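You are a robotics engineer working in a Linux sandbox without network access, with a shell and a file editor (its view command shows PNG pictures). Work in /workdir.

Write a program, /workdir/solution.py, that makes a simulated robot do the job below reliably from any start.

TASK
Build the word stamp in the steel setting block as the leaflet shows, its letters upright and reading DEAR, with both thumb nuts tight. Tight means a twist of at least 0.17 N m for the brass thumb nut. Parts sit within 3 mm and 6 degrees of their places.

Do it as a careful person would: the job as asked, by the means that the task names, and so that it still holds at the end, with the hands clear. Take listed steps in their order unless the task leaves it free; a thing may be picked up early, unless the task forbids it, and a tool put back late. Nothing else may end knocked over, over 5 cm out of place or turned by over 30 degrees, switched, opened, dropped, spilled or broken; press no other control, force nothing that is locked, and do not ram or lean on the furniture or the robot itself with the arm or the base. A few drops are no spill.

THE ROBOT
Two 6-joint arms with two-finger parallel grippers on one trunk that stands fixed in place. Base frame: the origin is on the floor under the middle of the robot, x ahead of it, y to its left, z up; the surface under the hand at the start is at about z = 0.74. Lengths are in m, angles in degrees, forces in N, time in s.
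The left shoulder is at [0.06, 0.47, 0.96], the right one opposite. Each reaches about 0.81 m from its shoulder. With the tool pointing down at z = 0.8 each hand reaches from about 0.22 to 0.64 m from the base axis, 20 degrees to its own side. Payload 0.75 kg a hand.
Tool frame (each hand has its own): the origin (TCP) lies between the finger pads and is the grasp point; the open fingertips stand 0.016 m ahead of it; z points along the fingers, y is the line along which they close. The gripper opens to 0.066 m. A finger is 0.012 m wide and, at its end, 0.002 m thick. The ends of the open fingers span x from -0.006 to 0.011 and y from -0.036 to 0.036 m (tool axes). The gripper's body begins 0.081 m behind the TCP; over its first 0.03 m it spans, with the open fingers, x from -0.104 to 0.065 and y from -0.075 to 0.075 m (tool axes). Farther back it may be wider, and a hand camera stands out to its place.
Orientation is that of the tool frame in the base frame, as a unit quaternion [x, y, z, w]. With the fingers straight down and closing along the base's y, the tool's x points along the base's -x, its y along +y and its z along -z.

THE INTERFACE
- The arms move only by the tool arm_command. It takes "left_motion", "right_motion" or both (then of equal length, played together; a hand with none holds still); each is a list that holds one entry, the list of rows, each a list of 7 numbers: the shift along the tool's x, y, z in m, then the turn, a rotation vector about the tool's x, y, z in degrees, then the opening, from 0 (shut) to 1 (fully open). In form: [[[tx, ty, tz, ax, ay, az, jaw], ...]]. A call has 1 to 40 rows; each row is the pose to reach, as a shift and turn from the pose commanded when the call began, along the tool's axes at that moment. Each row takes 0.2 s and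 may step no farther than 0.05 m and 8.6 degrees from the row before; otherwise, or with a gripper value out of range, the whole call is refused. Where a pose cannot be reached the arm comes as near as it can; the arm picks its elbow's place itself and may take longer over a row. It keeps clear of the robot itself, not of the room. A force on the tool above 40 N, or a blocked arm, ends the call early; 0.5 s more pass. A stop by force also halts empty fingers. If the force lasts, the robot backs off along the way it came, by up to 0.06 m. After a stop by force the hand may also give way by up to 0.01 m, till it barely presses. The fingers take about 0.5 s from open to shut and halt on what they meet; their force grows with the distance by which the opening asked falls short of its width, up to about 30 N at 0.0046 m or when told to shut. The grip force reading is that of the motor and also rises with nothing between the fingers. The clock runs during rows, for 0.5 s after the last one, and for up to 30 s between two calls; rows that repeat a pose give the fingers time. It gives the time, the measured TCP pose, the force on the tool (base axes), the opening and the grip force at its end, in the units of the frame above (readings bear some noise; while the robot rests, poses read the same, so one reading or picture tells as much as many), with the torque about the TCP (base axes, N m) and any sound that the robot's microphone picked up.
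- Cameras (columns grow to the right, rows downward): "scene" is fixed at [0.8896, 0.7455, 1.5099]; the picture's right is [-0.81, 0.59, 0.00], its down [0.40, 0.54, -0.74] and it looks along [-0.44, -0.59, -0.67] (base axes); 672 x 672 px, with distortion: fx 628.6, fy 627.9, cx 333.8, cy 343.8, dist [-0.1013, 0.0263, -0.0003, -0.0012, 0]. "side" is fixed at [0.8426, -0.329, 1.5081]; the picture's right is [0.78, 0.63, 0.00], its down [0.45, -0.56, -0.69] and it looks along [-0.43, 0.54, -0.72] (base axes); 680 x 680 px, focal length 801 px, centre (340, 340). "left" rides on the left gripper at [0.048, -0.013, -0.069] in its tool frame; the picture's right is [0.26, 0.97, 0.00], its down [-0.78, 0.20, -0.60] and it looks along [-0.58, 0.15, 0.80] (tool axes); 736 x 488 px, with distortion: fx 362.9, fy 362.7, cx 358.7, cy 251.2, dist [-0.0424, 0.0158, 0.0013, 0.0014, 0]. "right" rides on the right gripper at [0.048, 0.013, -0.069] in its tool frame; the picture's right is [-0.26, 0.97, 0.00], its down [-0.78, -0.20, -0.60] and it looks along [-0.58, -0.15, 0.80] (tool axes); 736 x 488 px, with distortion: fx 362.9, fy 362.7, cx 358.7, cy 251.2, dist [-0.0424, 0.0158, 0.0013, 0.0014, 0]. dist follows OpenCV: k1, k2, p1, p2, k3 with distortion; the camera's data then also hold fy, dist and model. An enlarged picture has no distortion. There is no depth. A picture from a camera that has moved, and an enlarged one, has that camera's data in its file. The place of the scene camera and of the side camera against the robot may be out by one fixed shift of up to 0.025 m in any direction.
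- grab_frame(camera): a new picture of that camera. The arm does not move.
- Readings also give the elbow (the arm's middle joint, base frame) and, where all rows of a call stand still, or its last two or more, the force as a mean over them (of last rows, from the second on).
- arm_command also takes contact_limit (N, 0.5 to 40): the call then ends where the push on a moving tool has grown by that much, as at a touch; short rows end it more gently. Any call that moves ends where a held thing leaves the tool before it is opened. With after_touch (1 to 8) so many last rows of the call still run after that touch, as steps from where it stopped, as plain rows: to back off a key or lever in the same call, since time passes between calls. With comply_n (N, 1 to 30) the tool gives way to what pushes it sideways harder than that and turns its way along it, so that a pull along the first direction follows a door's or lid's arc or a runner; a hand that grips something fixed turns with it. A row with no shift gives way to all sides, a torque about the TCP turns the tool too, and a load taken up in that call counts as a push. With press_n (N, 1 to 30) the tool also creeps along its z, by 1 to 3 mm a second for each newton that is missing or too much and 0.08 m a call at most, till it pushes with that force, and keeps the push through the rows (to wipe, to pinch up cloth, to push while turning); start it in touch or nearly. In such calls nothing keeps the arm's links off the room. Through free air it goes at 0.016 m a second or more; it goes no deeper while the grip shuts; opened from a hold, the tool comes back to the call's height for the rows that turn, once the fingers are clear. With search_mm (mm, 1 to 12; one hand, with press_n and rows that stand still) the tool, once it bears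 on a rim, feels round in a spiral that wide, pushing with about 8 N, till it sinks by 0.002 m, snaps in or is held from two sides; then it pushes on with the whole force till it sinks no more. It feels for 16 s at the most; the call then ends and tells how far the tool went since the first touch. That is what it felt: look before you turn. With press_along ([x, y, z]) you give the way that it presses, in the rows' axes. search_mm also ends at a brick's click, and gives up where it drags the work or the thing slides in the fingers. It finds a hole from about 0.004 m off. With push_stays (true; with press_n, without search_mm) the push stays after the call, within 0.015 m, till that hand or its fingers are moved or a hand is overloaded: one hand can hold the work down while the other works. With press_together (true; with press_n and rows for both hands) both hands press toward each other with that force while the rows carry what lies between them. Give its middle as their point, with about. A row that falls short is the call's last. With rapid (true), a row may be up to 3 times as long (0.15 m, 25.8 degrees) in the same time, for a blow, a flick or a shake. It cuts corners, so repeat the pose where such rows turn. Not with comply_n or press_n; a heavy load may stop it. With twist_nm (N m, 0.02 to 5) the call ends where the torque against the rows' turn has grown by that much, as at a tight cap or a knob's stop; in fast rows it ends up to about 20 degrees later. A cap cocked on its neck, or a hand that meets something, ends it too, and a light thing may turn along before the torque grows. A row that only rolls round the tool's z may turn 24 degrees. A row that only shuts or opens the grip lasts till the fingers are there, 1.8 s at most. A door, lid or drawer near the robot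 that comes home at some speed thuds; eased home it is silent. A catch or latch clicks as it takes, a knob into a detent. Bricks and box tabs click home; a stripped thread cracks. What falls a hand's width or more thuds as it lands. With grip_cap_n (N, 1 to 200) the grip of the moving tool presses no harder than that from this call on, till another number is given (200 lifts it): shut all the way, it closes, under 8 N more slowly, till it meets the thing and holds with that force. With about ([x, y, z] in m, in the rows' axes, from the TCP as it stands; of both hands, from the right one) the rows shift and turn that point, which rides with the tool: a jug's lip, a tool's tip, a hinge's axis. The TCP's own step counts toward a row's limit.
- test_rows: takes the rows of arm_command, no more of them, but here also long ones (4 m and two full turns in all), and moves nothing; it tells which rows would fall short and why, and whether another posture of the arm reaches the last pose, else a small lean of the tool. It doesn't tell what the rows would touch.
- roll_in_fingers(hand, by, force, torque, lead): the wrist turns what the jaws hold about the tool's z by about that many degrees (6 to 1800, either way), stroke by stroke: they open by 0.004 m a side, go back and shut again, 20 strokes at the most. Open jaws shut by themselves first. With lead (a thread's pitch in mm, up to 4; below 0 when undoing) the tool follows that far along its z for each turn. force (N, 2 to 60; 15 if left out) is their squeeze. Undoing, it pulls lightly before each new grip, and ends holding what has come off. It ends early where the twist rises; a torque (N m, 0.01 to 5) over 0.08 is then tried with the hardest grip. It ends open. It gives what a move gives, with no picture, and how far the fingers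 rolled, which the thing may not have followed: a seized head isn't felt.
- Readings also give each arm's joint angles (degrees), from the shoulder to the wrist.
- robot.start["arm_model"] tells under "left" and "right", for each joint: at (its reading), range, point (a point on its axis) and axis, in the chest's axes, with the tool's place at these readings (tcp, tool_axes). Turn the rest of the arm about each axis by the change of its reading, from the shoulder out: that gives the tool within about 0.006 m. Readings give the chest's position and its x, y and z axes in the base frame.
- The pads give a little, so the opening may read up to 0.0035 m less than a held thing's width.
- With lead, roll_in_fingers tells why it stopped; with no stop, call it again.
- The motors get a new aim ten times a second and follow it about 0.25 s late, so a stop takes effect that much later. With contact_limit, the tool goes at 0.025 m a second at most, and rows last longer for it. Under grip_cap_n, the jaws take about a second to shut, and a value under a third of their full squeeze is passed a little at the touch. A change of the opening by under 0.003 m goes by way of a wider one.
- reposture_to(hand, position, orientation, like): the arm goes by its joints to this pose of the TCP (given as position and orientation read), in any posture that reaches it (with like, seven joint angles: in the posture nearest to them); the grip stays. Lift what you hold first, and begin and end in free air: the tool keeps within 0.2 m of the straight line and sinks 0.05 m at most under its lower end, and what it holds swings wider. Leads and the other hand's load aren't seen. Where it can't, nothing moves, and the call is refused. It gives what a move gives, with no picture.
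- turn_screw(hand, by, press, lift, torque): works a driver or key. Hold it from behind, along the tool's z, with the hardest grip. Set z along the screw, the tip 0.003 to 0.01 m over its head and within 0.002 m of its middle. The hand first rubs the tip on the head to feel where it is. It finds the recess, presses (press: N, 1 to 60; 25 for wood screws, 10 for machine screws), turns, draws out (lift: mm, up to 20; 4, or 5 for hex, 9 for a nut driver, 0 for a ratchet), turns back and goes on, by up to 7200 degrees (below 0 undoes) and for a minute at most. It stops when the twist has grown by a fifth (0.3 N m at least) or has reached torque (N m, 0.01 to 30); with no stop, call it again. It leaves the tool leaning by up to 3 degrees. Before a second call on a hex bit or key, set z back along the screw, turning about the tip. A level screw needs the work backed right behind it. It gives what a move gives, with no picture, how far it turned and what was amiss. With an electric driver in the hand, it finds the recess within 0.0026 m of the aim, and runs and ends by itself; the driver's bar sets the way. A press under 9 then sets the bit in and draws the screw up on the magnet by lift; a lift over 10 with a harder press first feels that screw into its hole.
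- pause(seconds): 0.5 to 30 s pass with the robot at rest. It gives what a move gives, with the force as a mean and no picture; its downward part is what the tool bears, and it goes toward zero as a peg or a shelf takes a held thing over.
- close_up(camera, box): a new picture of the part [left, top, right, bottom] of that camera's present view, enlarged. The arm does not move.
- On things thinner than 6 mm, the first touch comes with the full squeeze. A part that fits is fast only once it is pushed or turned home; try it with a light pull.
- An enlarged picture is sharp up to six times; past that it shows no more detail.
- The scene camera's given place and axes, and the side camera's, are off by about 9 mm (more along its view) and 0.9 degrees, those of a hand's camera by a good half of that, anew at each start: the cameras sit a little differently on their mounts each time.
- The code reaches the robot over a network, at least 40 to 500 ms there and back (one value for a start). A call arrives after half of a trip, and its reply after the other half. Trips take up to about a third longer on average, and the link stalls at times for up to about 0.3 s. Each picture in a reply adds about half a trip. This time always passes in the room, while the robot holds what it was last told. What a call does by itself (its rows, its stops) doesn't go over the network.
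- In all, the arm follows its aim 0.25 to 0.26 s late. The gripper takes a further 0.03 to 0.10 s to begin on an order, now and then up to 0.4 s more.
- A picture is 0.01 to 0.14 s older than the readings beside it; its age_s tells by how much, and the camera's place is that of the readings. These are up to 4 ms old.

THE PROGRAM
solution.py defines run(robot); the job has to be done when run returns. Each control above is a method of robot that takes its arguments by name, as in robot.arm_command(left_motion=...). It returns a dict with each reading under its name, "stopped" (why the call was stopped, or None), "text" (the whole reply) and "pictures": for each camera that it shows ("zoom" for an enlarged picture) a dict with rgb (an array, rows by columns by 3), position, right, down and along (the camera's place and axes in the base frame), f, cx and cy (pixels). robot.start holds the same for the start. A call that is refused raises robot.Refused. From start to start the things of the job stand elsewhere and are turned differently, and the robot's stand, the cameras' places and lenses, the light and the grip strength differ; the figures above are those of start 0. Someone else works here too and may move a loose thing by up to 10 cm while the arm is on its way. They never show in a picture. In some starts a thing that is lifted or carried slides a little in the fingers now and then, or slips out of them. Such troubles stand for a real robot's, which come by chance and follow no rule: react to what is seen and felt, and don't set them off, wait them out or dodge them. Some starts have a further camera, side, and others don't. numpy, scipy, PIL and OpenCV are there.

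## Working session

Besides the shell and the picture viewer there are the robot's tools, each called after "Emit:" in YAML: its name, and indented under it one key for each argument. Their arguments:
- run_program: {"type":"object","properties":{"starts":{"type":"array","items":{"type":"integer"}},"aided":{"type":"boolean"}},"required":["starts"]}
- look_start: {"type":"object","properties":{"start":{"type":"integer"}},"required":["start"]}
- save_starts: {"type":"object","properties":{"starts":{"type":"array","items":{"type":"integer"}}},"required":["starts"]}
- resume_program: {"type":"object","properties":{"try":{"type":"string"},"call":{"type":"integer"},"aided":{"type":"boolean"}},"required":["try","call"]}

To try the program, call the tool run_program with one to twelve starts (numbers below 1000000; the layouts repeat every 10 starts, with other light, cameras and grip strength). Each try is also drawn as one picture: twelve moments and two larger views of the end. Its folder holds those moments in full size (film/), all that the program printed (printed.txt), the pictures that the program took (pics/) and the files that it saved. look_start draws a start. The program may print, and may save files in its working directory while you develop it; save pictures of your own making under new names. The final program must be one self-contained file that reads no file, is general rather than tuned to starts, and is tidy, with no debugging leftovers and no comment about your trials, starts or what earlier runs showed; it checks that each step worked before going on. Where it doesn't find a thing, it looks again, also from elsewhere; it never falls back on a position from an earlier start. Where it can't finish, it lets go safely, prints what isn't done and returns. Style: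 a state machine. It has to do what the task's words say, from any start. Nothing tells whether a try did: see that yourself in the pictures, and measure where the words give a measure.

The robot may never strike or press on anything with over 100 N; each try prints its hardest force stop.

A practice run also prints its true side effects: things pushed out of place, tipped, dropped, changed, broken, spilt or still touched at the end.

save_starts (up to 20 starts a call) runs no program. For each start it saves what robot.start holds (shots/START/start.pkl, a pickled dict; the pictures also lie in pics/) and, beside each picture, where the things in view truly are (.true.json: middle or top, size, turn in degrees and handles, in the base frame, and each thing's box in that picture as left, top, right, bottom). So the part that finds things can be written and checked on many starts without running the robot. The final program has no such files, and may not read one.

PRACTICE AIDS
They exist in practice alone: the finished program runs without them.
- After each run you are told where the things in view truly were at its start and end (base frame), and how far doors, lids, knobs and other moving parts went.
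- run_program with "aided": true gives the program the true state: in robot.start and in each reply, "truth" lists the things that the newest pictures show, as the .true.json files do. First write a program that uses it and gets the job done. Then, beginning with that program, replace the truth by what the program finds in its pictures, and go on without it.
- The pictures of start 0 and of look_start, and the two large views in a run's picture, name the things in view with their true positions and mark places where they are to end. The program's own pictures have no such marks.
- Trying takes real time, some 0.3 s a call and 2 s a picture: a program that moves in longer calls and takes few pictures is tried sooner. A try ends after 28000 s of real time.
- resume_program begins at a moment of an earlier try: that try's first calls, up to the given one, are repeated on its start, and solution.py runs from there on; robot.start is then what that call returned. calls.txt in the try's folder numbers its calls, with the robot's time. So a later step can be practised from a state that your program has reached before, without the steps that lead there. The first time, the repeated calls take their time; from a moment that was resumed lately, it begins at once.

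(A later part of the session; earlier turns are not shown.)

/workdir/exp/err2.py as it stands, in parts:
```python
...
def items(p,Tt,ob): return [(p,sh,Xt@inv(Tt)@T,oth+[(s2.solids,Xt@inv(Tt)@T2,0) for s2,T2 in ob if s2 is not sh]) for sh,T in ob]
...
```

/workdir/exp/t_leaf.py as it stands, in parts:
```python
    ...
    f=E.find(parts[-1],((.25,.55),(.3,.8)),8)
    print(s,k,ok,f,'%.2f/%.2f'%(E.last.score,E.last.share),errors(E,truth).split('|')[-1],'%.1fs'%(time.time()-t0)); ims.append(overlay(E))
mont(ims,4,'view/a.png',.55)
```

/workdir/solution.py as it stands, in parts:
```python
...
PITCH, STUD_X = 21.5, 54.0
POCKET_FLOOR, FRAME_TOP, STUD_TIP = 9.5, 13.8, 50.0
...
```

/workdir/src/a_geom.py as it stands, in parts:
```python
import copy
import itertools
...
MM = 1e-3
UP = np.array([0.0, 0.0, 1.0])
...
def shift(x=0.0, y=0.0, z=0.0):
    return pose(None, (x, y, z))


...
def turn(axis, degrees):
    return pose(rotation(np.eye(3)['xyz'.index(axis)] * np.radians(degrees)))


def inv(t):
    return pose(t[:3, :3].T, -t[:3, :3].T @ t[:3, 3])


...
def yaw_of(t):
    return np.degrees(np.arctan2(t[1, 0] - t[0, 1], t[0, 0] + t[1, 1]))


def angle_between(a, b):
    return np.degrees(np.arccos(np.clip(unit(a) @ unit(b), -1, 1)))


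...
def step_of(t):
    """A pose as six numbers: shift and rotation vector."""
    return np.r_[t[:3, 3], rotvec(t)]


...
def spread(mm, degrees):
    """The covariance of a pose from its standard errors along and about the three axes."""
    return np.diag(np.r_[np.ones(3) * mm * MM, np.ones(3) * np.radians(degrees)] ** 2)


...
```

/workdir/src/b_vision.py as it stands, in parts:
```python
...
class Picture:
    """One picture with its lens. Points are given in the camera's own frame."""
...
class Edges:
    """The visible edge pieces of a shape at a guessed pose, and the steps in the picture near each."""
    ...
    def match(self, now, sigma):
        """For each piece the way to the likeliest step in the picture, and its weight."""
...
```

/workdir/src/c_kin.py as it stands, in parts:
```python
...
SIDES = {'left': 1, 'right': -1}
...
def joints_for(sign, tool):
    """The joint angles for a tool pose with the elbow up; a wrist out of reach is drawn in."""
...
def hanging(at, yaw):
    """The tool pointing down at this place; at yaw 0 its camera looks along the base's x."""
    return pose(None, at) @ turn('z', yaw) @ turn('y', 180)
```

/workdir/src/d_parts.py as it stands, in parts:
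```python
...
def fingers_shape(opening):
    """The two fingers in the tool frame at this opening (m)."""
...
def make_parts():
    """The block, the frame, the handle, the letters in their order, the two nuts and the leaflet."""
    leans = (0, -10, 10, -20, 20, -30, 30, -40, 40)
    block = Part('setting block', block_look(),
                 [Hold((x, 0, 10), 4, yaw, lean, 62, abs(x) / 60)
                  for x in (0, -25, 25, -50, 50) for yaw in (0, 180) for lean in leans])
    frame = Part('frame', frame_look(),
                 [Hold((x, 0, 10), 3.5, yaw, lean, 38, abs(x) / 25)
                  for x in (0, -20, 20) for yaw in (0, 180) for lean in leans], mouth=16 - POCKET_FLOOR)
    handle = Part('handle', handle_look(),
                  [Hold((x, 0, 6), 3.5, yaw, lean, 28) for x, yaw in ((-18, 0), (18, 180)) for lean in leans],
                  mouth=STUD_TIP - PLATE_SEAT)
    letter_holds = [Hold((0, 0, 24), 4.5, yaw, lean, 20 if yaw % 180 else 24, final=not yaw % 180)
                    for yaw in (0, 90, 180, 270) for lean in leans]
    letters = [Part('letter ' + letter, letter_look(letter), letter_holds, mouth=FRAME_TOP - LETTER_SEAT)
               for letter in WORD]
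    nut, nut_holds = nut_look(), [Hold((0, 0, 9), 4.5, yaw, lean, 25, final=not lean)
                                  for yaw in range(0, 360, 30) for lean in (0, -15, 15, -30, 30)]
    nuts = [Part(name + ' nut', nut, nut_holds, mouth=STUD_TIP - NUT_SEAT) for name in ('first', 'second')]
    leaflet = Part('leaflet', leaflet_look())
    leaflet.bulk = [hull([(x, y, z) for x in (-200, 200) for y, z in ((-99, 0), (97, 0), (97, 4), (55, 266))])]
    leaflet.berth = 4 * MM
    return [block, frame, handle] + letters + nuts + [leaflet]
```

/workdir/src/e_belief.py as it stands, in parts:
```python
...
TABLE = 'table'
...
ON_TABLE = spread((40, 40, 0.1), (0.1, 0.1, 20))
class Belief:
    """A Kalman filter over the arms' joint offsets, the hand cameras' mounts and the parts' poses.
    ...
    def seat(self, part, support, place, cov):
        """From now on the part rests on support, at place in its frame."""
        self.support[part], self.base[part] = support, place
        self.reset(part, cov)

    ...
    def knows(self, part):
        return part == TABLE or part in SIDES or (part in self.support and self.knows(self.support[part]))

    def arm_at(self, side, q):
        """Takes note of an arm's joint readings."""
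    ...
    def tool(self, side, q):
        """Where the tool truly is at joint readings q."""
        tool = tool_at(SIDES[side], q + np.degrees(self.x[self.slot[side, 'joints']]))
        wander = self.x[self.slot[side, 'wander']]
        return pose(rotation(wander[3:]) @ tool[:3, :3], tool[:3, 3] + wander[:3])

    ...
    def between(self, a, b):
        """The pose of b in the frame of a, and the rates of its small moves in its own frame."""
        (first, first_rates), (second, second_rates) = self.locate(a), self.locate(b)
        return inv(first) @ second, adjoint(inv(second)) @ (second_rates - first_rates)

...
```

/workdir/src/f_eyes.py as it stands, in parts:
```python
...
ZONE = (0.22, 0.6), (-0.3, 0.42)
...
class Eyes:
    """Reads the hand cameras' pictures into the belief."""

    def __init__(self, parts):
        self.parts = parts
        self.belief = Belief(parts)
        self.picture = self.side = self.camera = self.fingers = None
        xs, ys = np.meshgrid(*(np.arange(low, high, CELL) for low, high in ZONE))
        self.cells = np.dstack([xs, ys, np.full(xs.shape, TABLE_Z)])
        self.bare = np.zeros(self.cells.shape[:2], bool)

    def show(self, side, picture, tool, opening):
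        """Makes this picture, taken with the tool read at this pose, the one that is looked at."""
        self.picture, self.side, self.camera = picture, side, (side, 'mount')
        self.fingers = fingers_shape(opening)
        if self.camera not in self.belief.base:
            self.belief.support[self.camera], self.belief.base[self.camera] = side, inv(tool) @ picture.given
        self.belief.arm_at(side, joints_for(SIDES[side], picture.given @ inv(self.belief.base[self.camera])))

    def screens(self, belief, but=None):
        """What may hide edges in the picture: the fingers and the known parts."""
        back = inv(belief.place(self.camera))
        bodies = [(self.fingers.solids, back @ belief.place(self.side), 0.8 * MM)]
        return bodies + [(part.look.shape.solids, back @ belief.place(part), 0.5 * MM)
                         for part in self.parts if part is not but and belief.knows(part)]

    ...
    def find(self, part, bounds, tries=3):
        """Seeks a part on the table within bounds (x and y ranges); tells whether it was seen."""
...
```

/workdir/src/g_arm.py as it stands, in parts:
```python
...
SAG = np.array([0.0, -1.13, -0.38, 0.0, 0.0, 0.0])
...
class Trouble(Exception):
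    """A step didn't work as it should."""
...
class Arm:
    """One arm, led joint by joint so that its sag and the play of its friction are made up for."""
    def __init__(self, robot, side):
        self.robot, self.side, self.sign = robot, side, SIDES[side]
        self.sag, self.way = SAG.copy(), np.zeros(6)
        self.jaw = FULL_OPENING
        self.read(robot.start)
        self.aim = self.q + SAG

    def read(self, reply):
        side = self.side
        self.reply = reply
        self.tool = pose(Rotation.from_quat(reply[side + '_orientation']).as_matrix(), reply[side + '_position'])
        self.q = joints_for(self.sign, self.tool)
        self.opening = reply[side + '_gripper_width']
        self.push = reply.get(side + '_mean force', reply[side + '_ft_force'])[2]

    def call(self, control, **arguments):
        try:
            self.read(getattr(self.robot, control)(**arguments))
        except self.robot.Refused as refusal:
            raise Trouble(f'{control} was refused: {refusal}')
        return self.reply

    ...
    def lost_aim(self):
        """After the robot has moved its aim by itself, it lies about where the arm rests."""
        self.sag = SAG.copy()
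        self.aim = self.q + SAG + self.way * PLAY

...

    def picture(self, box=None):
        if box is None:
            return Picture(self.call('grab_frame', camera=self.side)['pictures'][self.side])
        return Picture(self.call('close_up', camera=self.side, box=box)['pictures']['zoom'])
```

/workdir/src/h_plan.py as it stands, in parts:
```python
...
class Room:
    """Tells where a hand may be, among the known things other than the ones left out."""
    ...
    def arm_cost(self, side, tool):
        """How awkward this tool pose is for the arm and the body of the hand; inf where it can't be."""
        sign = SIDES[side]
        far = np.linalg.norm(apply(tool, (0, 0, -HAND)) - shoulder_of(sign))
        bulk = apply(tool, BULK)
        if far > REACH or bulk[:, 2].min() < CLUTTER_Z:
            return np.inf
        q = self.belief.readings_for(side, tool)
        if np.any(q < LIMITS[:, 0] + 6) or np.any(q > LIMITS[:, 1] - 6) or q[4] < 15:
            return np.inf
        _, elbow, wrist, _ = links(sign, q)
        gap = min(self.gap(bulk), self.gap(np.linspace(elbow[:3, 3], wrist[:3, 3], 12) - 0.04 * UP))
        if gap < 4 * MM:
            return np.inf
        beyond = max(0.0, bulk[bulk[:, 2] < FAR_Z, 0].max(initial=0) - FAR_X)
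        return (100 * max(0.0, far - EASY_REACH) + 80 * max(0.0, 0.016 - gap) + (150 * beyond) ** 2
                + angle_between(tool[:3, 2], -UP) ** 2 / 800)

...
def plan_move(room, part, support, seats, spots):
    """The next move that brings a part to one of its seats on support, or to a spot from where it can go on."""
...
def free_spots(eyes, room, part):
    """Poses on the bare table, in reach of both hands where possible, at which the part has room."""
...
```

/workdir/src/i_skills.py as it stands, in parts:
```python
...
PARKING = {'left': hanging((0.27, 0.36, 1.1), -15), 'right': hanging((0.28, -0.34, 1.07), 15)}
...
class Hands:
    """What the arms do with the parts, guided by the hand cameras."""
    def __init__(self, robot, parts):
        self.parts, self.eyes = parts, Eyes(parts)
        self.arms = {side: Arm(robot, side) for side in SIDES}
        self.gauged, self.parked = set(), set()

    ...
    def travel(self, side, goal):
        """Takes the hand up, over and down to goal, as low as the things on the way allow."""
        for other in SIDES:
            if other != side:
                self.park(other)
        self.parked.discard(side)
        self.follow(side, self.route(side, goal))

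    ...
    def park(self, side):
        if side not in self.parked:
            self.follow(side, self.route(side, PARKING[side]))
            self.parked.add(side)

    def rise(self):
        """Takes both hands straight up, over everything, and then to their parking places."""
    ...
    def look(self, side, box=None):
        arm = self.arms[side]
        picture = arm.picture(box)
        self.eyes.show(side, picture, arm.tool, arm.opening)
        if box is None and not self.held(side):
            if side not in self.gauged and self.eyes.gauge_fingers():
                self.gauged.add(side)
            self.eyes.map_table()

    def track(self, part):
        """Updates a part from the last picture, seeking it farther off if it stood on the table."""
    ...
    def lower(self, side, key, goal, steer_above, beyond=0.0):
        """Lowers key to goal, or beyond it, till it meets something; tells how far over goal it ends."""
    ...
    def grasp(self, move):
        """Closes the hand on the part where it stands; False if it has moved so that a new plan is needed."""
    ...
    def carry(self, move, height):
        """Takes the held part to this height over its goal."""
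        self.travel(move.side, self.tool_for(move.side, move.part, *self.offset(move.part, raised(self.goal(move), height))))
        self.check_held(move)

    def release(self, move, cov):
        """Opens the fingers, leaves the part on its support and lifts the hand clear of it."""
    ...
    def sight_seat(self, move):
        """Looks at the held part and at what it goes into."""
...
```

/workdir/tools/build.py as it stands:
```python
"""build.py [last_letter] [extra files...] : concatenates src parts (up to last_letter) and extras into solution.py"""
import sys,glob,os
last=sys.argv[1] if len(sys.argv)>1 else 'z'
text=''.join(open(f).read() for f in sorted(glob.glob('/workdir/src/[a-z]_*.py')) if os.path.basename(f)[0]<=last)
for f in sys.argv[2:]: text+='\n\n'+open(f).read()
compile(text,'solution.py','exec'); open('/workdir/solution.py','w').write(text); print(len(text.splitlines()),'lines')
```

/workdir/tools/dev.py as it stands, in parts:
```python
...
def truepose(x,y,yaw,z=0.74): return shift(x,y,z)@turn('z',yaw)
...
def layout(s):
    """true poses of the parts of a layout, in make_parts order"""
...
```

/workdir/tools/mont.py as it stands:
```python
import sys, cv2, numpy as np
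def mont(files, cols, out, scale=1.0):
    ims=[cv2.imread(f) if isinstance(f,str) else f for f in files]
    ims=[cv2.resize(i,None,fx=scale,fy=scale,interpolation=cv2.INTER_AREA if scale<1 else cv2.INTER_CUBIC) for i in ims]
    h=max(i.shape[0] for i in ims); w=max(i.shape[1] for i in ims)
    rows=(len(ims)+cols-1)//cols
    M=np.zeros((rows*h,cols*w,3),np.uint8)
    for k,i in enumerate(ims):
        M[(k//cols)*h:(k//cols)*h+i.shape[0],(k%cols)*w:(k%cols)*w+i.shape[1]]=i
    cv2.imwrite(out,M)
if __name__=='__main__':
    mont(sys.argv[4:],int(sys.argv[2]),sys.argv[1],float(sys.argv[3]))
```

```bash
cd /workdir && cat > src/j_job.py <<'EOF'


# ---------------------------------------------------------------- the job

VIEWS = [('left', (0.28, 0.19, 1.04), -15), ('left', (0.27, 0.05, 1.02), -15), ('left', (0.29, -0.05, 0.98), -15),
         ('left', (0.36, 0.1, 1.0), 60), ('right', (0.27, -0.08, 1.0), 15), ('right', (0.36, -0.03, 0.98), -50)]
STUD_REACH = 0.586
SEATED = spread((0.8, 0.8, 0.7), (1.5, 1.5, 2))


class State(enum.Enum):
    SURVEY, CHOOSE, PICK, DRAW, SET_DOWN, INSERT, SCREW, VERIFY, RECOVER, RETREAT, END = range(11)


class Job:
    def __init__(self, robot):
        self.parts = make_parts()
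        self.block, self.frame, self.handle, *self.letters, first, second, self.leaflet = self.parts
        self.nuts = [first, second]
        self.hands = Hands(robot, self.parts)
        self.eyes = self.hands.eyes
        self.steps = [self.frame] + self.letters + [self.handle] + self.nuts
        self.done, self.move, self.troubles = [], None, 0

    @property
    def belief(self):
        return self.hands.belief

    def run(self):
        self.hands.rise()
        state = State.SURVEY
        while state is not State.END:
            try:
                state = getattr(self, state.name.lower())()
            except Trouble as trouble:
                print(f'{state.name.lower()}: {trouble}')
                self.troubles += 1
                state = State.END

    def missing(self):
        return [part for part in [self.leaflet] + self.parts[:-1] if not self.belief.knows(part)]

    def survey(self):
        for count, (side, at, yaw) in enumerate(VIEWS):
            if count > 1 and not self.missing():
                return State.CHOOSE
            self.hands.travel(side, hanging(at, yaw))
            self.hands.look(side)
            for part in self.parts:
                if self.belief.knows(part):
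                    self.eyes.track(part)
            for part in self.missing():
                if part is self.leaflet:
                    self.eyes.find(part, ((0.25, 0.55), (0.3, 0.8)), 8)
                else:
                    self.eyes.find(part, ZONE)
        if self.missing():
            raise Trouble(f'not found: {self.missing()}')
        return State.CHOOSE

    def seats(self, part):
        """What a part goes on, and its places there."""
        if part is self.frame:
            return self.block, [shift(z=POCKET_FLOOR * MM) @ turn('z', yaw) for yaw in (0, 180)]
        if part is self.handle:
            return self.frame, [shift(z=PLATE_SEAT * MM) @ turn('z', yaw) for yaw in (0, 180)]
        if part in self.letters:
            reading = turn('z', 180 * (self.belief.place(self.frame)[1, 0] > 0))
            return self.frame, [reading @ shift((self.letters.index(part) - 1.5) * PITCH * MM, 0, LETTER_SEAT * MM)]
        taken = [np.sign(self.belief.between(self.frame, nut)[0][0, 3]) for nut in self.nuts if nut in self.done]
        return self.frame, [shift(end * STUD_X * MM, 0, NUT_SEAT * MM) @ turn('z', yaw)
                            for end in (-1, 1) if end not in taken for yaw in range(0, 360, 45)]

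    def choose(self):
        part = next((part for part in self.steps if part not in self.done), None)
        if part is None:
            return State.RETREAT
        room = self.hands.room([part])
        self.move = plan_move(room, part, *self.seats(part), free_spots(self.eyes, room, part))
        if self.move is None:
            raise Trouble(f'there is no way to move the {part}')
        return State.PICK

    def pick(self):
        if not self.hands.grasp(self.move):
            return State.CHOOSE
        return State.SET_DOWN if self.move.support == TABLE else State.INSERT

    def set_down(self):
        self.hands.set_down(self.move)
        return State.CHOOSE

    def insert(self):
        move, hands = self.move, self.hands
        hands.carry(move, move.part.mouth + 0.025)
        if not hands.sight_seat(move):
            raise Trouble(f'the {move.support} is not where it was')
        for _ in range(4):
            if hands.insert(move, 9 * MM if move.part in self.nuts else 3 * MM):
                break
        else:
            raise Trouble(f'the {move.part} does not go in')
        if move.part in self.nuts:
            return State.SCREW
        hands.release(move, SEATED)
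        return State.VERIFY

    def screw(self):
        move, arm = self.move, self.hands.arms[self.move.side]
        for _ in range(3):
            reply = arm.call('roll_in_fingers', hand=move.side, by=1800, force=15, torque=0.25, lead=1.0)
            print(reply['text'])
            break
        arm.lost_aim()
        self.hands.release(move, SEATED)
        return State.VERIFY

    def verify(self):
        move = self.move
        self.hands.sight_seat_only(move)
        self.done.append(move.part)
        return State.CHOOSE

    def retreat(self):
        for side in SIDES:
            self.hands.park(side)
        return State.END


def run(robot):
    Job(robot).run()
EOF
sed -i 's/^import copy$/import copy\nimport enum/' src/a_geom.py
cat >> src/i_skills.py <<'EOF'

    def sight_seat_only(self, move):
        self.look(move.side)
        for part in self.parts:
            if self.belief.knows(part) and (part is move.support or self.belief.support[part] is move.support):
                self.eyes.track(part)
EOF
cat > tools/devlog.py <<'EOF'
# ---- dev logging (appended at build time only)
import pickle,time,traceback,os
np.set_printoptions(precision=2,suppress=True,linewidth=200)
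_LOG=open('log.txt','w'); _N=[0]; _J=[None]
def log(*a): print(*a,file=_LOG,flush=True)
def S6(T): return step_of(T)*[1e3,1e3,1e3,57.296,57.296,57.296]
def draw(pic,items,others=(),img=None):
    im=np.ascontiguousarray(pic.rgb[:,:,::-1].astype(np.uint8)) if img is None else img
    for shape,place in items:
        e=Edges(pic,shape,place,others,3,piece_px=9)
        if not e.count: continue
        g,w=e.match(np.zeros(e.count),1.0)
        for p,ww in zip(e.origin,w):
            cv2.circle(im,tuple(int(round(v*16)) for v in p),14,(0,255,0) if ww>0.15 else (255,0,255),-1,cv2.LINE_AA,4)
    return im
def overlay(eyes):
    B=eyes.belief; im=draw(eyes.picture,[(eyes.fingers,B.between(eyes.camera,eyes.side)[0])])
    for p in eyes.parts:
        if B.knows(p): im=draw(eyes.picture,[(p.look.shape,B.between(eyes.camera,p)[0])],eyes.screens(B,p),im)
    return im
_pend=[None]
def _flush():
    if _pend[0]:
        eyes,name=_pend[0]; _pend[0]=None
        im=overlay(eyes); cv2.putText(im,name,(5,20),0,.6,(0,255,255),2); cv2.imwrite(name+'.jpg',im)
def _wrap(cls,name,after=None,before=None):
    f=getattr(cls,name)
    def g(self,*a,**k):
        if before: before(self,*a,**k)
        r=f(self,*a,**k)
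        if after: after(self,r,*a,**k)
        return r
    setattr(cls,name,g)
def _call(self,r,control,**k):
    _N[0]+=1
    if control not in('grab_frame','close_up'):
        log('   #%d t%.0f %s %s xyz'%(_N[0],r['clock'],self.side[0],control[:4]),self.tool[:3,3]*1e3,'F',np.array(r.get(self.side+'_mean force',r[self.side+'_ft_force'])),'w %.1f'%(self.opening*1e3),'g %.0f'%r[self.side+'_gripper_force'],r['stopped'] or '', *[l for l in r['text'].split('\n') if 'sound' in l or 'heard' in l])
    if control=='roll_in_fingers': log(r['text'])
_wrap(Arm,'call',_call,lambda s,c,**k:_flush())
def _look(self,r,side,box=None):
    _pend[0]=(self.eyes,'v%03d'%_N[0]); log('  look v%03d'%_N[0],side,box or '')
    B=self.eyes.belief; P=self.parts; ix=lambda k:P.index(k) if k in P else k
    pickle.dump(dict(x=B.x,cov=B.cov,support={ix(k):ix(v) for k,v in B.support.items()},base={ix(k):v for k,v in B.base.items()},joints=B.joints,side=side,opening=self.arms[side].opening,bare=np.packbits(self.eyes.bare),truth=self.arms[side].reply.get('truth')),open('v%03d.pkl'%_N[0],'wb'))
_wrap(Hands,'look',_look)
def _rel(self,part):
    B=self.belief
    if not B.knows(part): return ''
    return '%s %s'%(B.support[part],S6(B.between(B.support[part],part)[0]))
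_sight=Eyes.sight
def _s(self,belief,part,slack,pinned=False):
    r=_sight(self,belief,part,slack,pinned); s=self.last
    if not pinned and s.count: log('     sight',part,'ok' if r else 'NO','%.2f/%.2f'%(s.score,s.share),'paint' if s.painted else 'nopaint','moved',S6(inv(belief.between(self.camera,part)[0])@s.place))
    return r
Eyes.sight=_s
_wrap(Eyes,'take',lambda s,r,p,*a:log('      ->',p,'on',_rel(s,p)))
_wrap(Eyes,'find',lambda s,r,p,*a,**k:log('     find',p,r,*(['%.2f/%.2f'%(s.last.score,s.last.share),_rel(s,p)] if r else [])))
_wrap(Eyes,'gauge_fingers',lambda s,r:log('     gauge',r))
_wrap(Hands,'offset',lambda s,r,key,goal:log('      off',key,r[0]*1e3,np.degrees(r[1])))
def _mv(m): return 'None' if m is None else '%s %s hold %s -> %s %s'%(m.part,m.side,np.r_[m.hold.tool[:3,3]*1e3,yaw_of(m.hold.tool@turn('y',180)),angle_between(m.hold.tool[:3,2],-UP)],m.support,S6(m.place))
for _st in State:
    if hasattr(Job,_st.name.lower()):
        _wrap(Job,_st.name.lower(),(lambda s,r:log('  move',_mv(s.move))) if _st.name=='CHOOSE' else None,(lambda n:lambda s:log('==',n,s.move.part if s.move else '','cpu %.0f'%time.process_time()))(_st.name))
_ti=Trouble.__init__
def _t(self,*a): log('!! TROUBLE',*a); _ti(self,*a)
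Trouble.__init__=_t
_run=run
def run(robot):
    try: _run(robot)
    finally: _flush()
EOF
python tools/build.py z tools/devlog.py && python -c "
import time;t=time.time()
exec(open('/workdir/tools/dev.py').read()); print(len(FINGERS),len(BULK),time.time()-t)
parts=make_parts()
for s in range(10):
    E=Eyes(parts); B=E.belief; E.bare[:]=True; L=layout(s)
    if len(L)<10: L.append(truepose(.39,.5,-90))
    for side in SIDES: B.arm_at(side,joints_for(SIDES[side],PARKING[side]))
    for p,t in zip(parts,L): B.seat(p,TABLE,shift(z=-.74)@t,ON_TABLE)
    J=Job.__new__(Job); J.block,J.frame,J.handle,*J.letters,a,b,J.leaflet=parts; J.nuts=[a,b]; J.done=[]
    class H: belief=B
    J.hands=H; out=[]; t=time.time()
    for p in [J.frame]+J.letters+[J.handle]+J.nuts:
        for k in range(3):
            room=Room(B,parts,[p]); m=plan_move(room,p,*J.seats(p),free_spots(E,room,p))
            if m is None: out.append(p.name[-5:]+' NONE'); sup,se=J.seats(p); B.seat(p,sup,se[0],ON_TABLE); break
            out.append('%s %s%.0f%s'%(p.name[-5:],m.side[0],angle_between(m.hold.tool[:3,2],-UP),'>T' if m.support==TABLE else '')); B.seat(p,m.support,m.place,ON_TABLE)
            if m.support!=TABLE: break
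        J.done.append(p)
    print(s,' | '.join(out),'%.0fs'%(time.time()-t))
"
```

```text
1621 lines
530 577 1.683784008026123
0 frame l0 | ter D l20>T | ter D l0 | ter E r0>T | ter E l0 | ter A l10 | ter R l0 | andle r10>T | andle l0 | t nut r0>T | t nut l0 | d nut l0 7s
1 frame l0 | ter D l20 | ter E l0 | ter A l0 | ter R l30>T | ter R l0 | andle l0 | t nut l15>T | t nut l0 | d nut l0 7s
2 frame l0 | ter D r0>T | ter D l0 | ter E l20 | ter A l20 | ter R l10 | andle l0 | t nut r0>T | t nut l0 | d nut NONE 4s
3 frame l10 | ter D r0>T | ter D l0 | ter E l20>T | ter E l10 | ter A l10 | ter R l20 | andle l10 | t nut r0>T | t nut l0 | d nut NONE 5s
4 frame l0 | ter D r20>T | ter D l0 | ter E l0 | ter A l10 | ter R l10 | andle l0 | t nut r0>T | t nut l0 | d nut NONE 5s
5 frame l0 | ter D r0>T | ter D l0 | ter E l0 | ter A NONE | ter R l20>T | ter R l0 | andle l0 | t nut l15>T | t nut l0 | d nut l0 9s
6 frame l0 | ter D l10 | ter E l0 | ter A l10>T | ter A l0 | ter R l20>T | ter R l10 | andle l0 | t nut r0>T | t nut l0 | d nut NONE 7s
7 frame r20 | ter D r30 | ter E l0>T | ter E r20 | ter A l20>T | ter A r20 | ter R r10 | andle l0>T | andle r10 | t nut l0>T | t nut r0 | d nut NONE 9s
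8 frame l0 | ter D l20>T | ter D l0 | ter E l0 | ter A l20>T | ter A l0 | ter R l0 | andle l0 | t nut l0 | d nut NONE 5s
9 frame l0 | ter D l10 | ter E l30>T | ter E l0 | ter A l0 | ter R l0 | andle l0 | t nut r0>T | t nut l0 | d nut l15>T | d nut l0 6s
```

```bash
cd /workdir && sed -i 's/for lean in (0, -15, 15, -30, 30)\]/for lean in (0, -12, 12, -22, 22, -32, 32)]/' src/d_parts.py && sed -i 's/bulk\[:, 2\].min() < CLUTTER_Z:/bulk[:, 2].min() < CLUTTER_Z - 0.012:/' src/h_plan.py && python tools/build.py z tools/devlog.py
```

```text
1621 lines
```

Emit:
run_program:
  starts: [49]

```text
start 49: the program crashed; ended at 10 s after 6 calls; force stops 0; side effects: none; picture: runs/014_start49/film.png
truly, at the start (base frame, m): steel setting block middle [0.455, 0.17, 0.748], turned -90.0 degrees; letter frame middle [0.369, 0.102, 0.765], turned -89.0 degrees; letter block middle [0.516, 0.213, 0.756], turned -138.0 degrees; letter block middle [0.376, 0.332, 0.756], turned 151.0 degrees; letter block middle [0.418, 0.019, 0.756], turned -170.0 degrees; letter block middle [0.492, 0.293, 0.756], turned 28.0 degrees; red stamp handle middle [0.307, 0.214, 0.768], turned -98.0 degrees; brass thumb nut middle [0.383, -0.03, 0.747], turned 19.0 degrees; brass thumb nut middle [0.489, 0.012, 0.747], turned -103.0 degrees; white end cap middle [0.315, -0.115, 0.75], turned 90.0 degrees; teal cipher disc middle [0.39, -0.105, 0.746], turned 12.0 degrees; yellow cipher disc middle [0.47, -0.105, 0.746], turned 137.0 degrees; red cipher disc middle [0.39, -0.185, 0.746], turned -176.0 degrees; steel knurled nut middle [0.312, -0.19, 0.747], turned 90.0 degrees; purple cipher disc middle [0.47, -0.185, 0.746], turned -82.0 degrees; pencil middle [0.621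, 0.06, 0.827], turned 91.0 degrees
truly, at the end (base frame, m): steel setting block middle [0.455, 0.17, 0.748], turned -90.0 degrees; letter frame middle [0.369, 0.102, 0.765], turned -89.0 degrees; letter block middle [0.516, 0.213, 0.756], turned -138.0 degrees; letter block middle [0.376, 0.332, 0.756], turned 151.0 degrees; letter block middle [0.418, 0.019, 0.756], turned -170.0 degrees; letter block middle [0.492, 0.293, 0.756], turned 28.0 degrees; red stamp handle middle [0.307, 0.214, 0.768], turned -98.0 degrees; brass thumb nut middle [0.383, -0.03, 0.747], turned 19.0 degrees; brass thumb nut middle [0.489, 0.012, 0.747], turned -103.0 degrees; maple bridge middle [0.33, -0.305, 0.745], turned -87.0 degrees; brass post middle [0.472, -0.441, 0.799], turned 90.0 degrees; steel knurled nut middle [0.312, -0.19, 0.747], turned 90.0 degrees; green iron foot middle [0.435, -0.305, 0.81], turned -90.0 degrees; white cipher disc middle [0.39, -0.455, 0.746], turned -129.0 degrees; brass post middle [0.472, -0.489, 0.799], turned 90.0 degrees; red cipher disc middle [0.39, -0.185, 0.746], turned -176.0 degrees
Traceback (most recent call last):
  File "solution.py", line 1620, in run
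    try: _run(robot)
         ~~~~^^^^^^^
  File "solution.py", line 1550, in run
    Job(robot).run()
    ~~~~~~~~~~~~~~^^
  File "solution.py", line 1453, in run
    state = getattr(self, state.name.lower())()
  File "solution.py", line 1582, in g
    r=f(self,*a,**k)
  File "solution.py", line 1467, in survey
    self.hands.look(side)
    ~~~~~~~~~~~~~~~^^^^^^
  File "solution.py", line 1582, in g
    r=f(self,*a,**k)
  File "solution.py", line 1267, in look
    picture = arm.picture(box)
  File "solution.py", line 1013, in picture
    return Picture(self.call('grab_frame', camera=self.side)['pictures'][self.side])
                   ~~~~~~~~~^^^^^^^^^^^^^^^^^^^^^^^^^^^^^^^^
  File "solution.py", line 1582, in g
    r=f(self,*a,**k)
  File "solution.py", line 937, in call
    self.read(getattr(self.robot, control)(**arguments))
    ~~~~~~~~~^^^^^^^^^^^^^^^^^^^^^^^^^^^^^^^^^^^^^^^^^^^
  File "solution.py", line 930, in read
    self.tool = pose(Rotation.from_quat(reply[side + '_orientation']).as_matrix(), reply[side + '_position'])
                                        ~~~~~^^^^^^^^^^^^^^^^^^^^^^^
KeyError: 'left_orientation'
```

```bash
cd /workdir && f=$(ls runs/00*/pics/*zoom*.json | head -3); for i in $f; do echo $i; cat $i; echo; done; d=$(dirname $(echo $f | cut -d' ' -f1)); ls $d | head -20; cat $d/$(ls $d | grep 'left.json' | sed -n 2p)
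```

```text
runs/002_start16/pics/001_zoom.json
{"position": [-0.3971, -0.5729, 1.5085], "right": [0.7261, -0.6875, 0.0], "down": [-0.3715, -0.3924, -0.8414], "along": [0.5785, 0.611, -0.5404], "f": 2262.6, "cx": 626.2, "cy": 542.9, "age_s": 0.028}
runs/002_start16/pics/002_zoom.json
{"position": [-0.0554, 0.907, 1.3375], "right": [-0.8954, -0.4453, 0.0], "down": [-0.2523, 0.5074, -0.8239], "along": [0.3669, -0.7378, -0.5667], "f": 2119.6, "cx": 963.3, "cy": 170.0, "age_s": 0.04}
runs/002_start16/pics/003_zoom.json
{"position": [-0.0554, 0.907, 1.3375], "right": [-0.8954, -0.4453, 0.0], "down": [-0.2523, 0.5074, -0.8239], "along": [0.3669, -0.7378, -0.5667], "f": 2119.6, "cx": 963.3, "cy": -283.3, "age_s": 0.051}
000_left.json
000_left.png
000_right.json
000_right.png
000_scene.json
000_scene.png
000_side.json
000_side.png
001_zoom.json
001_zoom.png
002_zoom.json
002_zoom.png
003_zoom.json
003_zoom.png
004_zoom.json
004_zoom.png
005_zoom.json
005_zoom.png
006_zoom.json
006_zoom.png
{"position": [0.2577, 0.1685, 1.1441], "right": [-0.2528, 0.9674, 0.0139], "down": [0.7823, 0.1959, 0.5913], "along": [0.5693, 0.1605, -0.8063], "f": 362.9, "cx": 358.7, "cy": 251.2, "fy": 362.7, "dist": [-0.0424, 0.0158, 0.0013, 0.0014, 0], "model": "radial", "age_s": 0.016}
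```

```bash
cd /workdir && python - <<'EOF'
p='/workdir/src/g_arm.py'; s=open(p).read()
a=s.index('    def picture(self')
s=s[:a]+'''    def picture(self, box=None):
        if box is None:
            picture = Picture(self.robot.grab_frame(camera=self.side)['pictures'][self.side])
        else:
            picture = Picture(self.robot.close_up(camera=self.side, box=box)['pictures']['zoom'])
        self.tool = picture.given @ inv(self.mount)
        self.q = joints_for(self.sign, self.tool)
        return picture
'''
s=s.replace('''        self.aim = self.q + SAG

''','''        self.aim = self.q + SAG
        self.mount = inv(self.tool) @ Picture(robot.start['pictures'][side]).given

''',1)
open(p,'w').write(s)
p='/workdir/src/f_eyes.py'; s=open(p).read()
s=s.replace('''    def __init__(self, parts):
        self.parts = parts
        self.belief = Belief(parts)
''','''    def __init__(self, parts, mounts):
        self.parts = parts
        self.belief = Belief(parts)
        for side, mount in mounts.items():
            self.belief.support[side, 'mount'], self.belief.base[side, 'mount'] = side, mount
''')
a=s.index('    def show('); b=s.index('    def screens')
s=s[:a]+'''    def show(self, side, picture, q, opening):
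        """Makes this picture, taken at joint readings q, the one that is looked at."""
        self.picture, self.side, self.camera = picture, side, (side, 'mount')
        self.fingers = fingers_shape(opening)
        self.belief.arm_at(side, q)

'''+s[b:]
open(p,'w').write(s)
p='/workdir/src/i_skills.py'; s=open(p).read()
s=s.replace('''        self.parts, self.eyes = parts, Eyes(parts)
        self.arms = {side: Arm(robot, side) for side in SIDES}
''','''        self.parts, self.arms = parts, {side: Arm(robot, side) for side in SIDES}
        self.eyes = Eyes(parts, {side: arm.mount for side, arm in self.arms.items()})
''').replace("self.eyes.show(side, picture, arm.tool, arm.opening)","self.eyes.show(side, picture, arm.q, arm.opening)")
open(p,'w').write(s)
p='/workdir/tools/devlog.py'; s=open(p).read()
s=s.replace("def _look(self,r,side,box=None):\n","_wrap(Arm,'picture',lambda s,r,*a:_N.__setitem__(0,_N[0]+1),lambda s,*a:_flush())\ndef _look(self,r,side,box=None):\n")
open(p,'w').write(s)
EOF
python tools/build.py z tools/devlog.py
```

```text
1627 lines
```

Emit:
run_program:
  starts: [49]

```text
start 49: the program ran to its end; ended at 63 s after 23 calls; force stops 0; side effects: stamp frame is still touched; picture: runs/015_start49/film.png
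truly, at the start (base frame, m): steel setting block middle [0.455, 0.17, 0.748], turned -90.0 degrees; letter frame middle [0.369, 0.102, 0.765], turned -89.0 degrees; letter block middle [0.516, 0.213, 0.756], turned -138.0 degrees; letter block middle [0.376, 0.332, 0.756], turned 151.0 degrees; letter block middle [0.418, 0.019, 0.756], turned -170.0 degrees; letter block middle [0.492, 0.293, 0.756], turned 28.0 degrees; red stamp handle middle [0.307, 0.214, 0.768], turned -98.0 degrees; brass thumb nut middle [0.383, -0.03, 0.747], turned 19.0 degrees; brass thumb nut middle [0.489, 0.012, 0.747], turned -103.0 degrees; white end cap middle [0.315, -0.115, 0.75], turned 90.0 degrees; teal cipher disc middle [0.39, -0.105, 0.746], turned 12.0 degrees; yellow cipher disc middle [0.47, -0.105, 0.746], turned 137.0 degrees; red cipher disc middle [0.39, -0.185, 0.746], turned -176.0 degrees; steel knurled nut middle [0.312, -0.19, 0.747], turned 90.0 degrees; purple cipher disc middle [0.47, -0.185, 0.746], turned -82.0 degrees; pencil middle [0.621, 0.06, 0.827], turned 91.0 degrees
truly, at the end (base frame, m): steel setting block middle [0.455, 0.17, 0.748], turned -90.0 degrees; letter frame middle [0.456, 0.178, 0.801], turned -90.0 degrees; letter block middle [0.516, 0.213, 0.756], turned -138.0 degrees; letter block middle [0.376, 0.332, 0.756], turned 151.0 degrees; letter block middle [0.418, 0.019, 0.756], turned -170.0 degrees; letter block middle [0.492, 0.293, 0.756], turned 28.0 degrees; red stamp handle middle [0.307, 0.214, 0.768], turned -98.0 degrees; brass thumb nut middle [0.383, -0.03, 0.747], turned 19.0 degrees; brass thumb nut middle [0.489, 0.012, 0.747], turned -103.0 degrees; tape spool middle [0.617, 0.161, 0.784], turned 160.0 degrees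; tape roll middle [0.621, 0.16, 0.783], turned 160.0 degrees; tape dispenser middle [0.618, 0.161, 0.768], turned 160.0 degrees; used-up tape core middle [0.545, 0.32, 0.749], turned 90.0 degrees; colored pencil middle [0.621, 0.077, 0.827], turned 89.0 degrees; eraser middle [0.637, 0.113, 0.749], turned 146.0 degrees; black pen middle [0.632, 0.246, 0.745], turned 22.0 degrees
insert: the setting block is not where it was
```

```bash
cd /workdir && cut -c1-170 runs/015_start49/log.txt; python tools/mont.py view/a.png 2 1 runs/015_start49/v*.jpg
```

```text
   #1 t1 l repo xyz [ 365.8  263.2 1071.9] F [ 3.7 -1.   1.1] w 65.9 g 0 
   #2 t2 r repo xyz [ 343.1  -32.4 1066.1] F [-2.4 -3.1 -0.5] w 65.9 g 0 
   #3 t4 l repo xyz [ 271.3  358.5 1103.7] F [ 2.6 -1.6  2.4] w 65.9 g 0 
   #4 t7 r repo xyz [ 280.  -340.1 1072.9] F [2.9 1.5 1.9] w 65.9 g 0 
== SURVEY  cpu 2
   #5 t10 l arm_ xyz [ 278.3  191.9 1040.4] F [-2.14  3.37 -1.78] w 65.9 g 0 
     gauge True
  look v006 left 
     find leaflet True 0.98/0.56 table [361.92 585.22  -0.     0.02  -0.03 -93.08]
     find setting block True 0.90/1.00 table [452.57 176.68  -0.01  -0.    -0.01  90.33]
     find frame True 0.91/0.66 table [366.68 107.23  -0.    -0.01  -0.01  91.18]
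     find handle True 0.82/0.76 table [303.85 218.21  -0.     0.02   0.    82.82]
     find letter D True 0.93/0.71 table [ 513.42  219.7     0.      0.      0.   -137.27]
     find letter E True 0.83/0.89 table [370.83 337.26   0.    -0.    -0.   150.91]
     find letter A False
     find letter R True 0.95/0.76 table [488.09 299.56   0.    -0.    -0.    29.92]
     find first nut False
     find second nut False
   #7 t30 l arm_ xyz [ 275.    43.5 1023.6] F [-2.91  5.6  -2.78] w 65.9 g 0 
  look v008 left 
     sight setting block ok 0.92/0.65 paint moved [-2.39  1.78  0.69 -0.27  0.04  0.11]
      -> setting block on table [450.57 171.71   0.     0.02  -0.03  89.68]
     sight frame ok 0.99/1.00 paint moved [-0.34 -0.06  0.02 -0.2   0.02  0.26]
      -> frame on table [363.66 103.03  -0.    -0.03  -0.02  90.41]
     sight handle ok 0.76/0.78 paint moved [-0.3   0.35  0.21  0.13  0.01  0.07]
      -> handle on table [303.12 214.93  -0.     0.04   0.03  81.86]
     sight letter E NO 0.82/0.90 nopaint moved [ 0.52 -0.17  0.41 -0.08  0.03  0.84]
     sight letter R NO 0.92/0.21 nopaint moved [-0.19  0.37  0.06 -0.02 -0.02  0.17]
     sight leaflet NO 1.00/0.22 paint moved [-0.14 -0.56 -0.03  0.21  0.08  0.07]
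     find letter A True 0.93/0.96 table [ 411.59   19.18   -0.      0.     -0.   -170.5 ]
     find first nut True 0.89/0.64 table [376.83 -29.11  -0.     0.    -0.     0.  ]
     find second nut True 0.89/0.64 table [482.75  12.12   0.     0.     0.    -0.  ]
== CHOOSE  cpu 23
  move frame left hold [-0.   0.  22.5  0.   0. ] -> setting block [0.  0.  9.5 0.  0.  0. ]
== PICK frame cpu 24
   #9 t42 l arm_ xyz [371.8  94.8 825.6] F [ 0.48 -0.88  1.76] w 65.9 g 0 
  look v010 left 
     sight frame ok 0.96/0.83 paint moved [-3.67  5.66 -1.96 -0.   -0.11 -0.05]
      -> frame on table [357.67  99.06  -0.02  -0.02  -0.01  90.33]
   #11 t45 l arm_ xyz [365.6  92.1 779.8] F [ 1.18 -0.89  1.56] w 50.1 g 0 
  look v012 left 
     sight frame ok 0.86/0.86 paint moved [-0.06  0.43 -0.07  0.06 -0.26 -0.14]
      -> frame on table [357.74  98.59  -0.02   0.01  -0.    90.25]
      off left [  1.09   1.55 -16.64] [-0.02 -0.26 -0.26]
   #13 t48 l arm_ xyz [365.1  92.7 779.2] F [ 0.7  -1.08  1.45] w 50.1 g 0 
      off left [ -0.01  -0.86 -16.3 ] [-0.14 -0.08 -0.33]
      off left [ -0.01  -0.86 -16.3 ] [-0.14 -0.08 -0.33]
   #14 t50 l arm_ xyz [364.3  93.2 775.7] F [-0.79  0.89  1.56] w 50.1 g 0 
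      off left [  0.85  -1.33 -12.86] [-0.11 -0.58  0.24]
   #15 t51 l arm_ xyz [364.4  93.7 771.1] F [-1.99  2.43  1.63] w 50.1 g 0 
      off left [ 0.75 -1.88 -8.27] [-0.36 -0.5   0.31]
   #16 t52 l arm_ xyz [365.2  93.2 766.9] F [-3.01  3.96  1.54] w 50.1 g 0 
      off left [-0.02 -1.39 -4.1 ] [-0.53 -0.66 -0.17]
   #17 t54 l arm_ xyz [365.1  91.9 764. ] F [-2.9   3.86  1.77] w 50.1 g 0 
      off left [ 0.06 -0.14 -1.19] [-0.62 -0.58 -0.34]
   #18 t55 l arm_ xyz [365.4  91.5 764. ] F [-2.34  3.41  1.8 ] w 50.1 g 0 
      off left [-0.22  0.28 -1.18] [-0.54 -0.66 -0.34]
   #19 t56 l arm_ xyz [367.   89.8 763.7] F [-1.09  1.75  1.79] w 50.1 g 0 
      off left [-1.86  1.94 -0.77] [-0.15 -0.07 -0.1 ]
   #20 t58 l arm_ xyz [366.1  90.2 762.2] F [ 0.88 -1.11  1.06] w 50.1 g 0 
      off left [-0.95  1.52  0.74] [ 0.01 -0.07  0.06]
   #21 t59 l arm_ xyz [366.1  90.5 762.1] F [ 0.9  -0.96  2.86] w 37.8 g 24 
== INSERT frame cpu 26
      off frame [90.43 71.69 41.02] [ 0.01 -0.15 -0.48]
   #22 t62 l arm_ xyz [454.8 168.2 796.9] F [-4.09  3.45 -0.45] w 37.8 g 24 
  look v023 left 
     sight setting block NO 1.00/0.05 paint moved [-3.89  5.72 -0.07  0.01  0.01 -0.13]
     find setting block False
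     sight frame ok 0.78/0.87 paint moved [2.76 0.24 0.31 0.28 0.51 0.27]
      -> frame on left [  -3.87    0.21   21.25   -0.38 -179.61    0.42]
!! TROUBLE the setting block is not where it was
```

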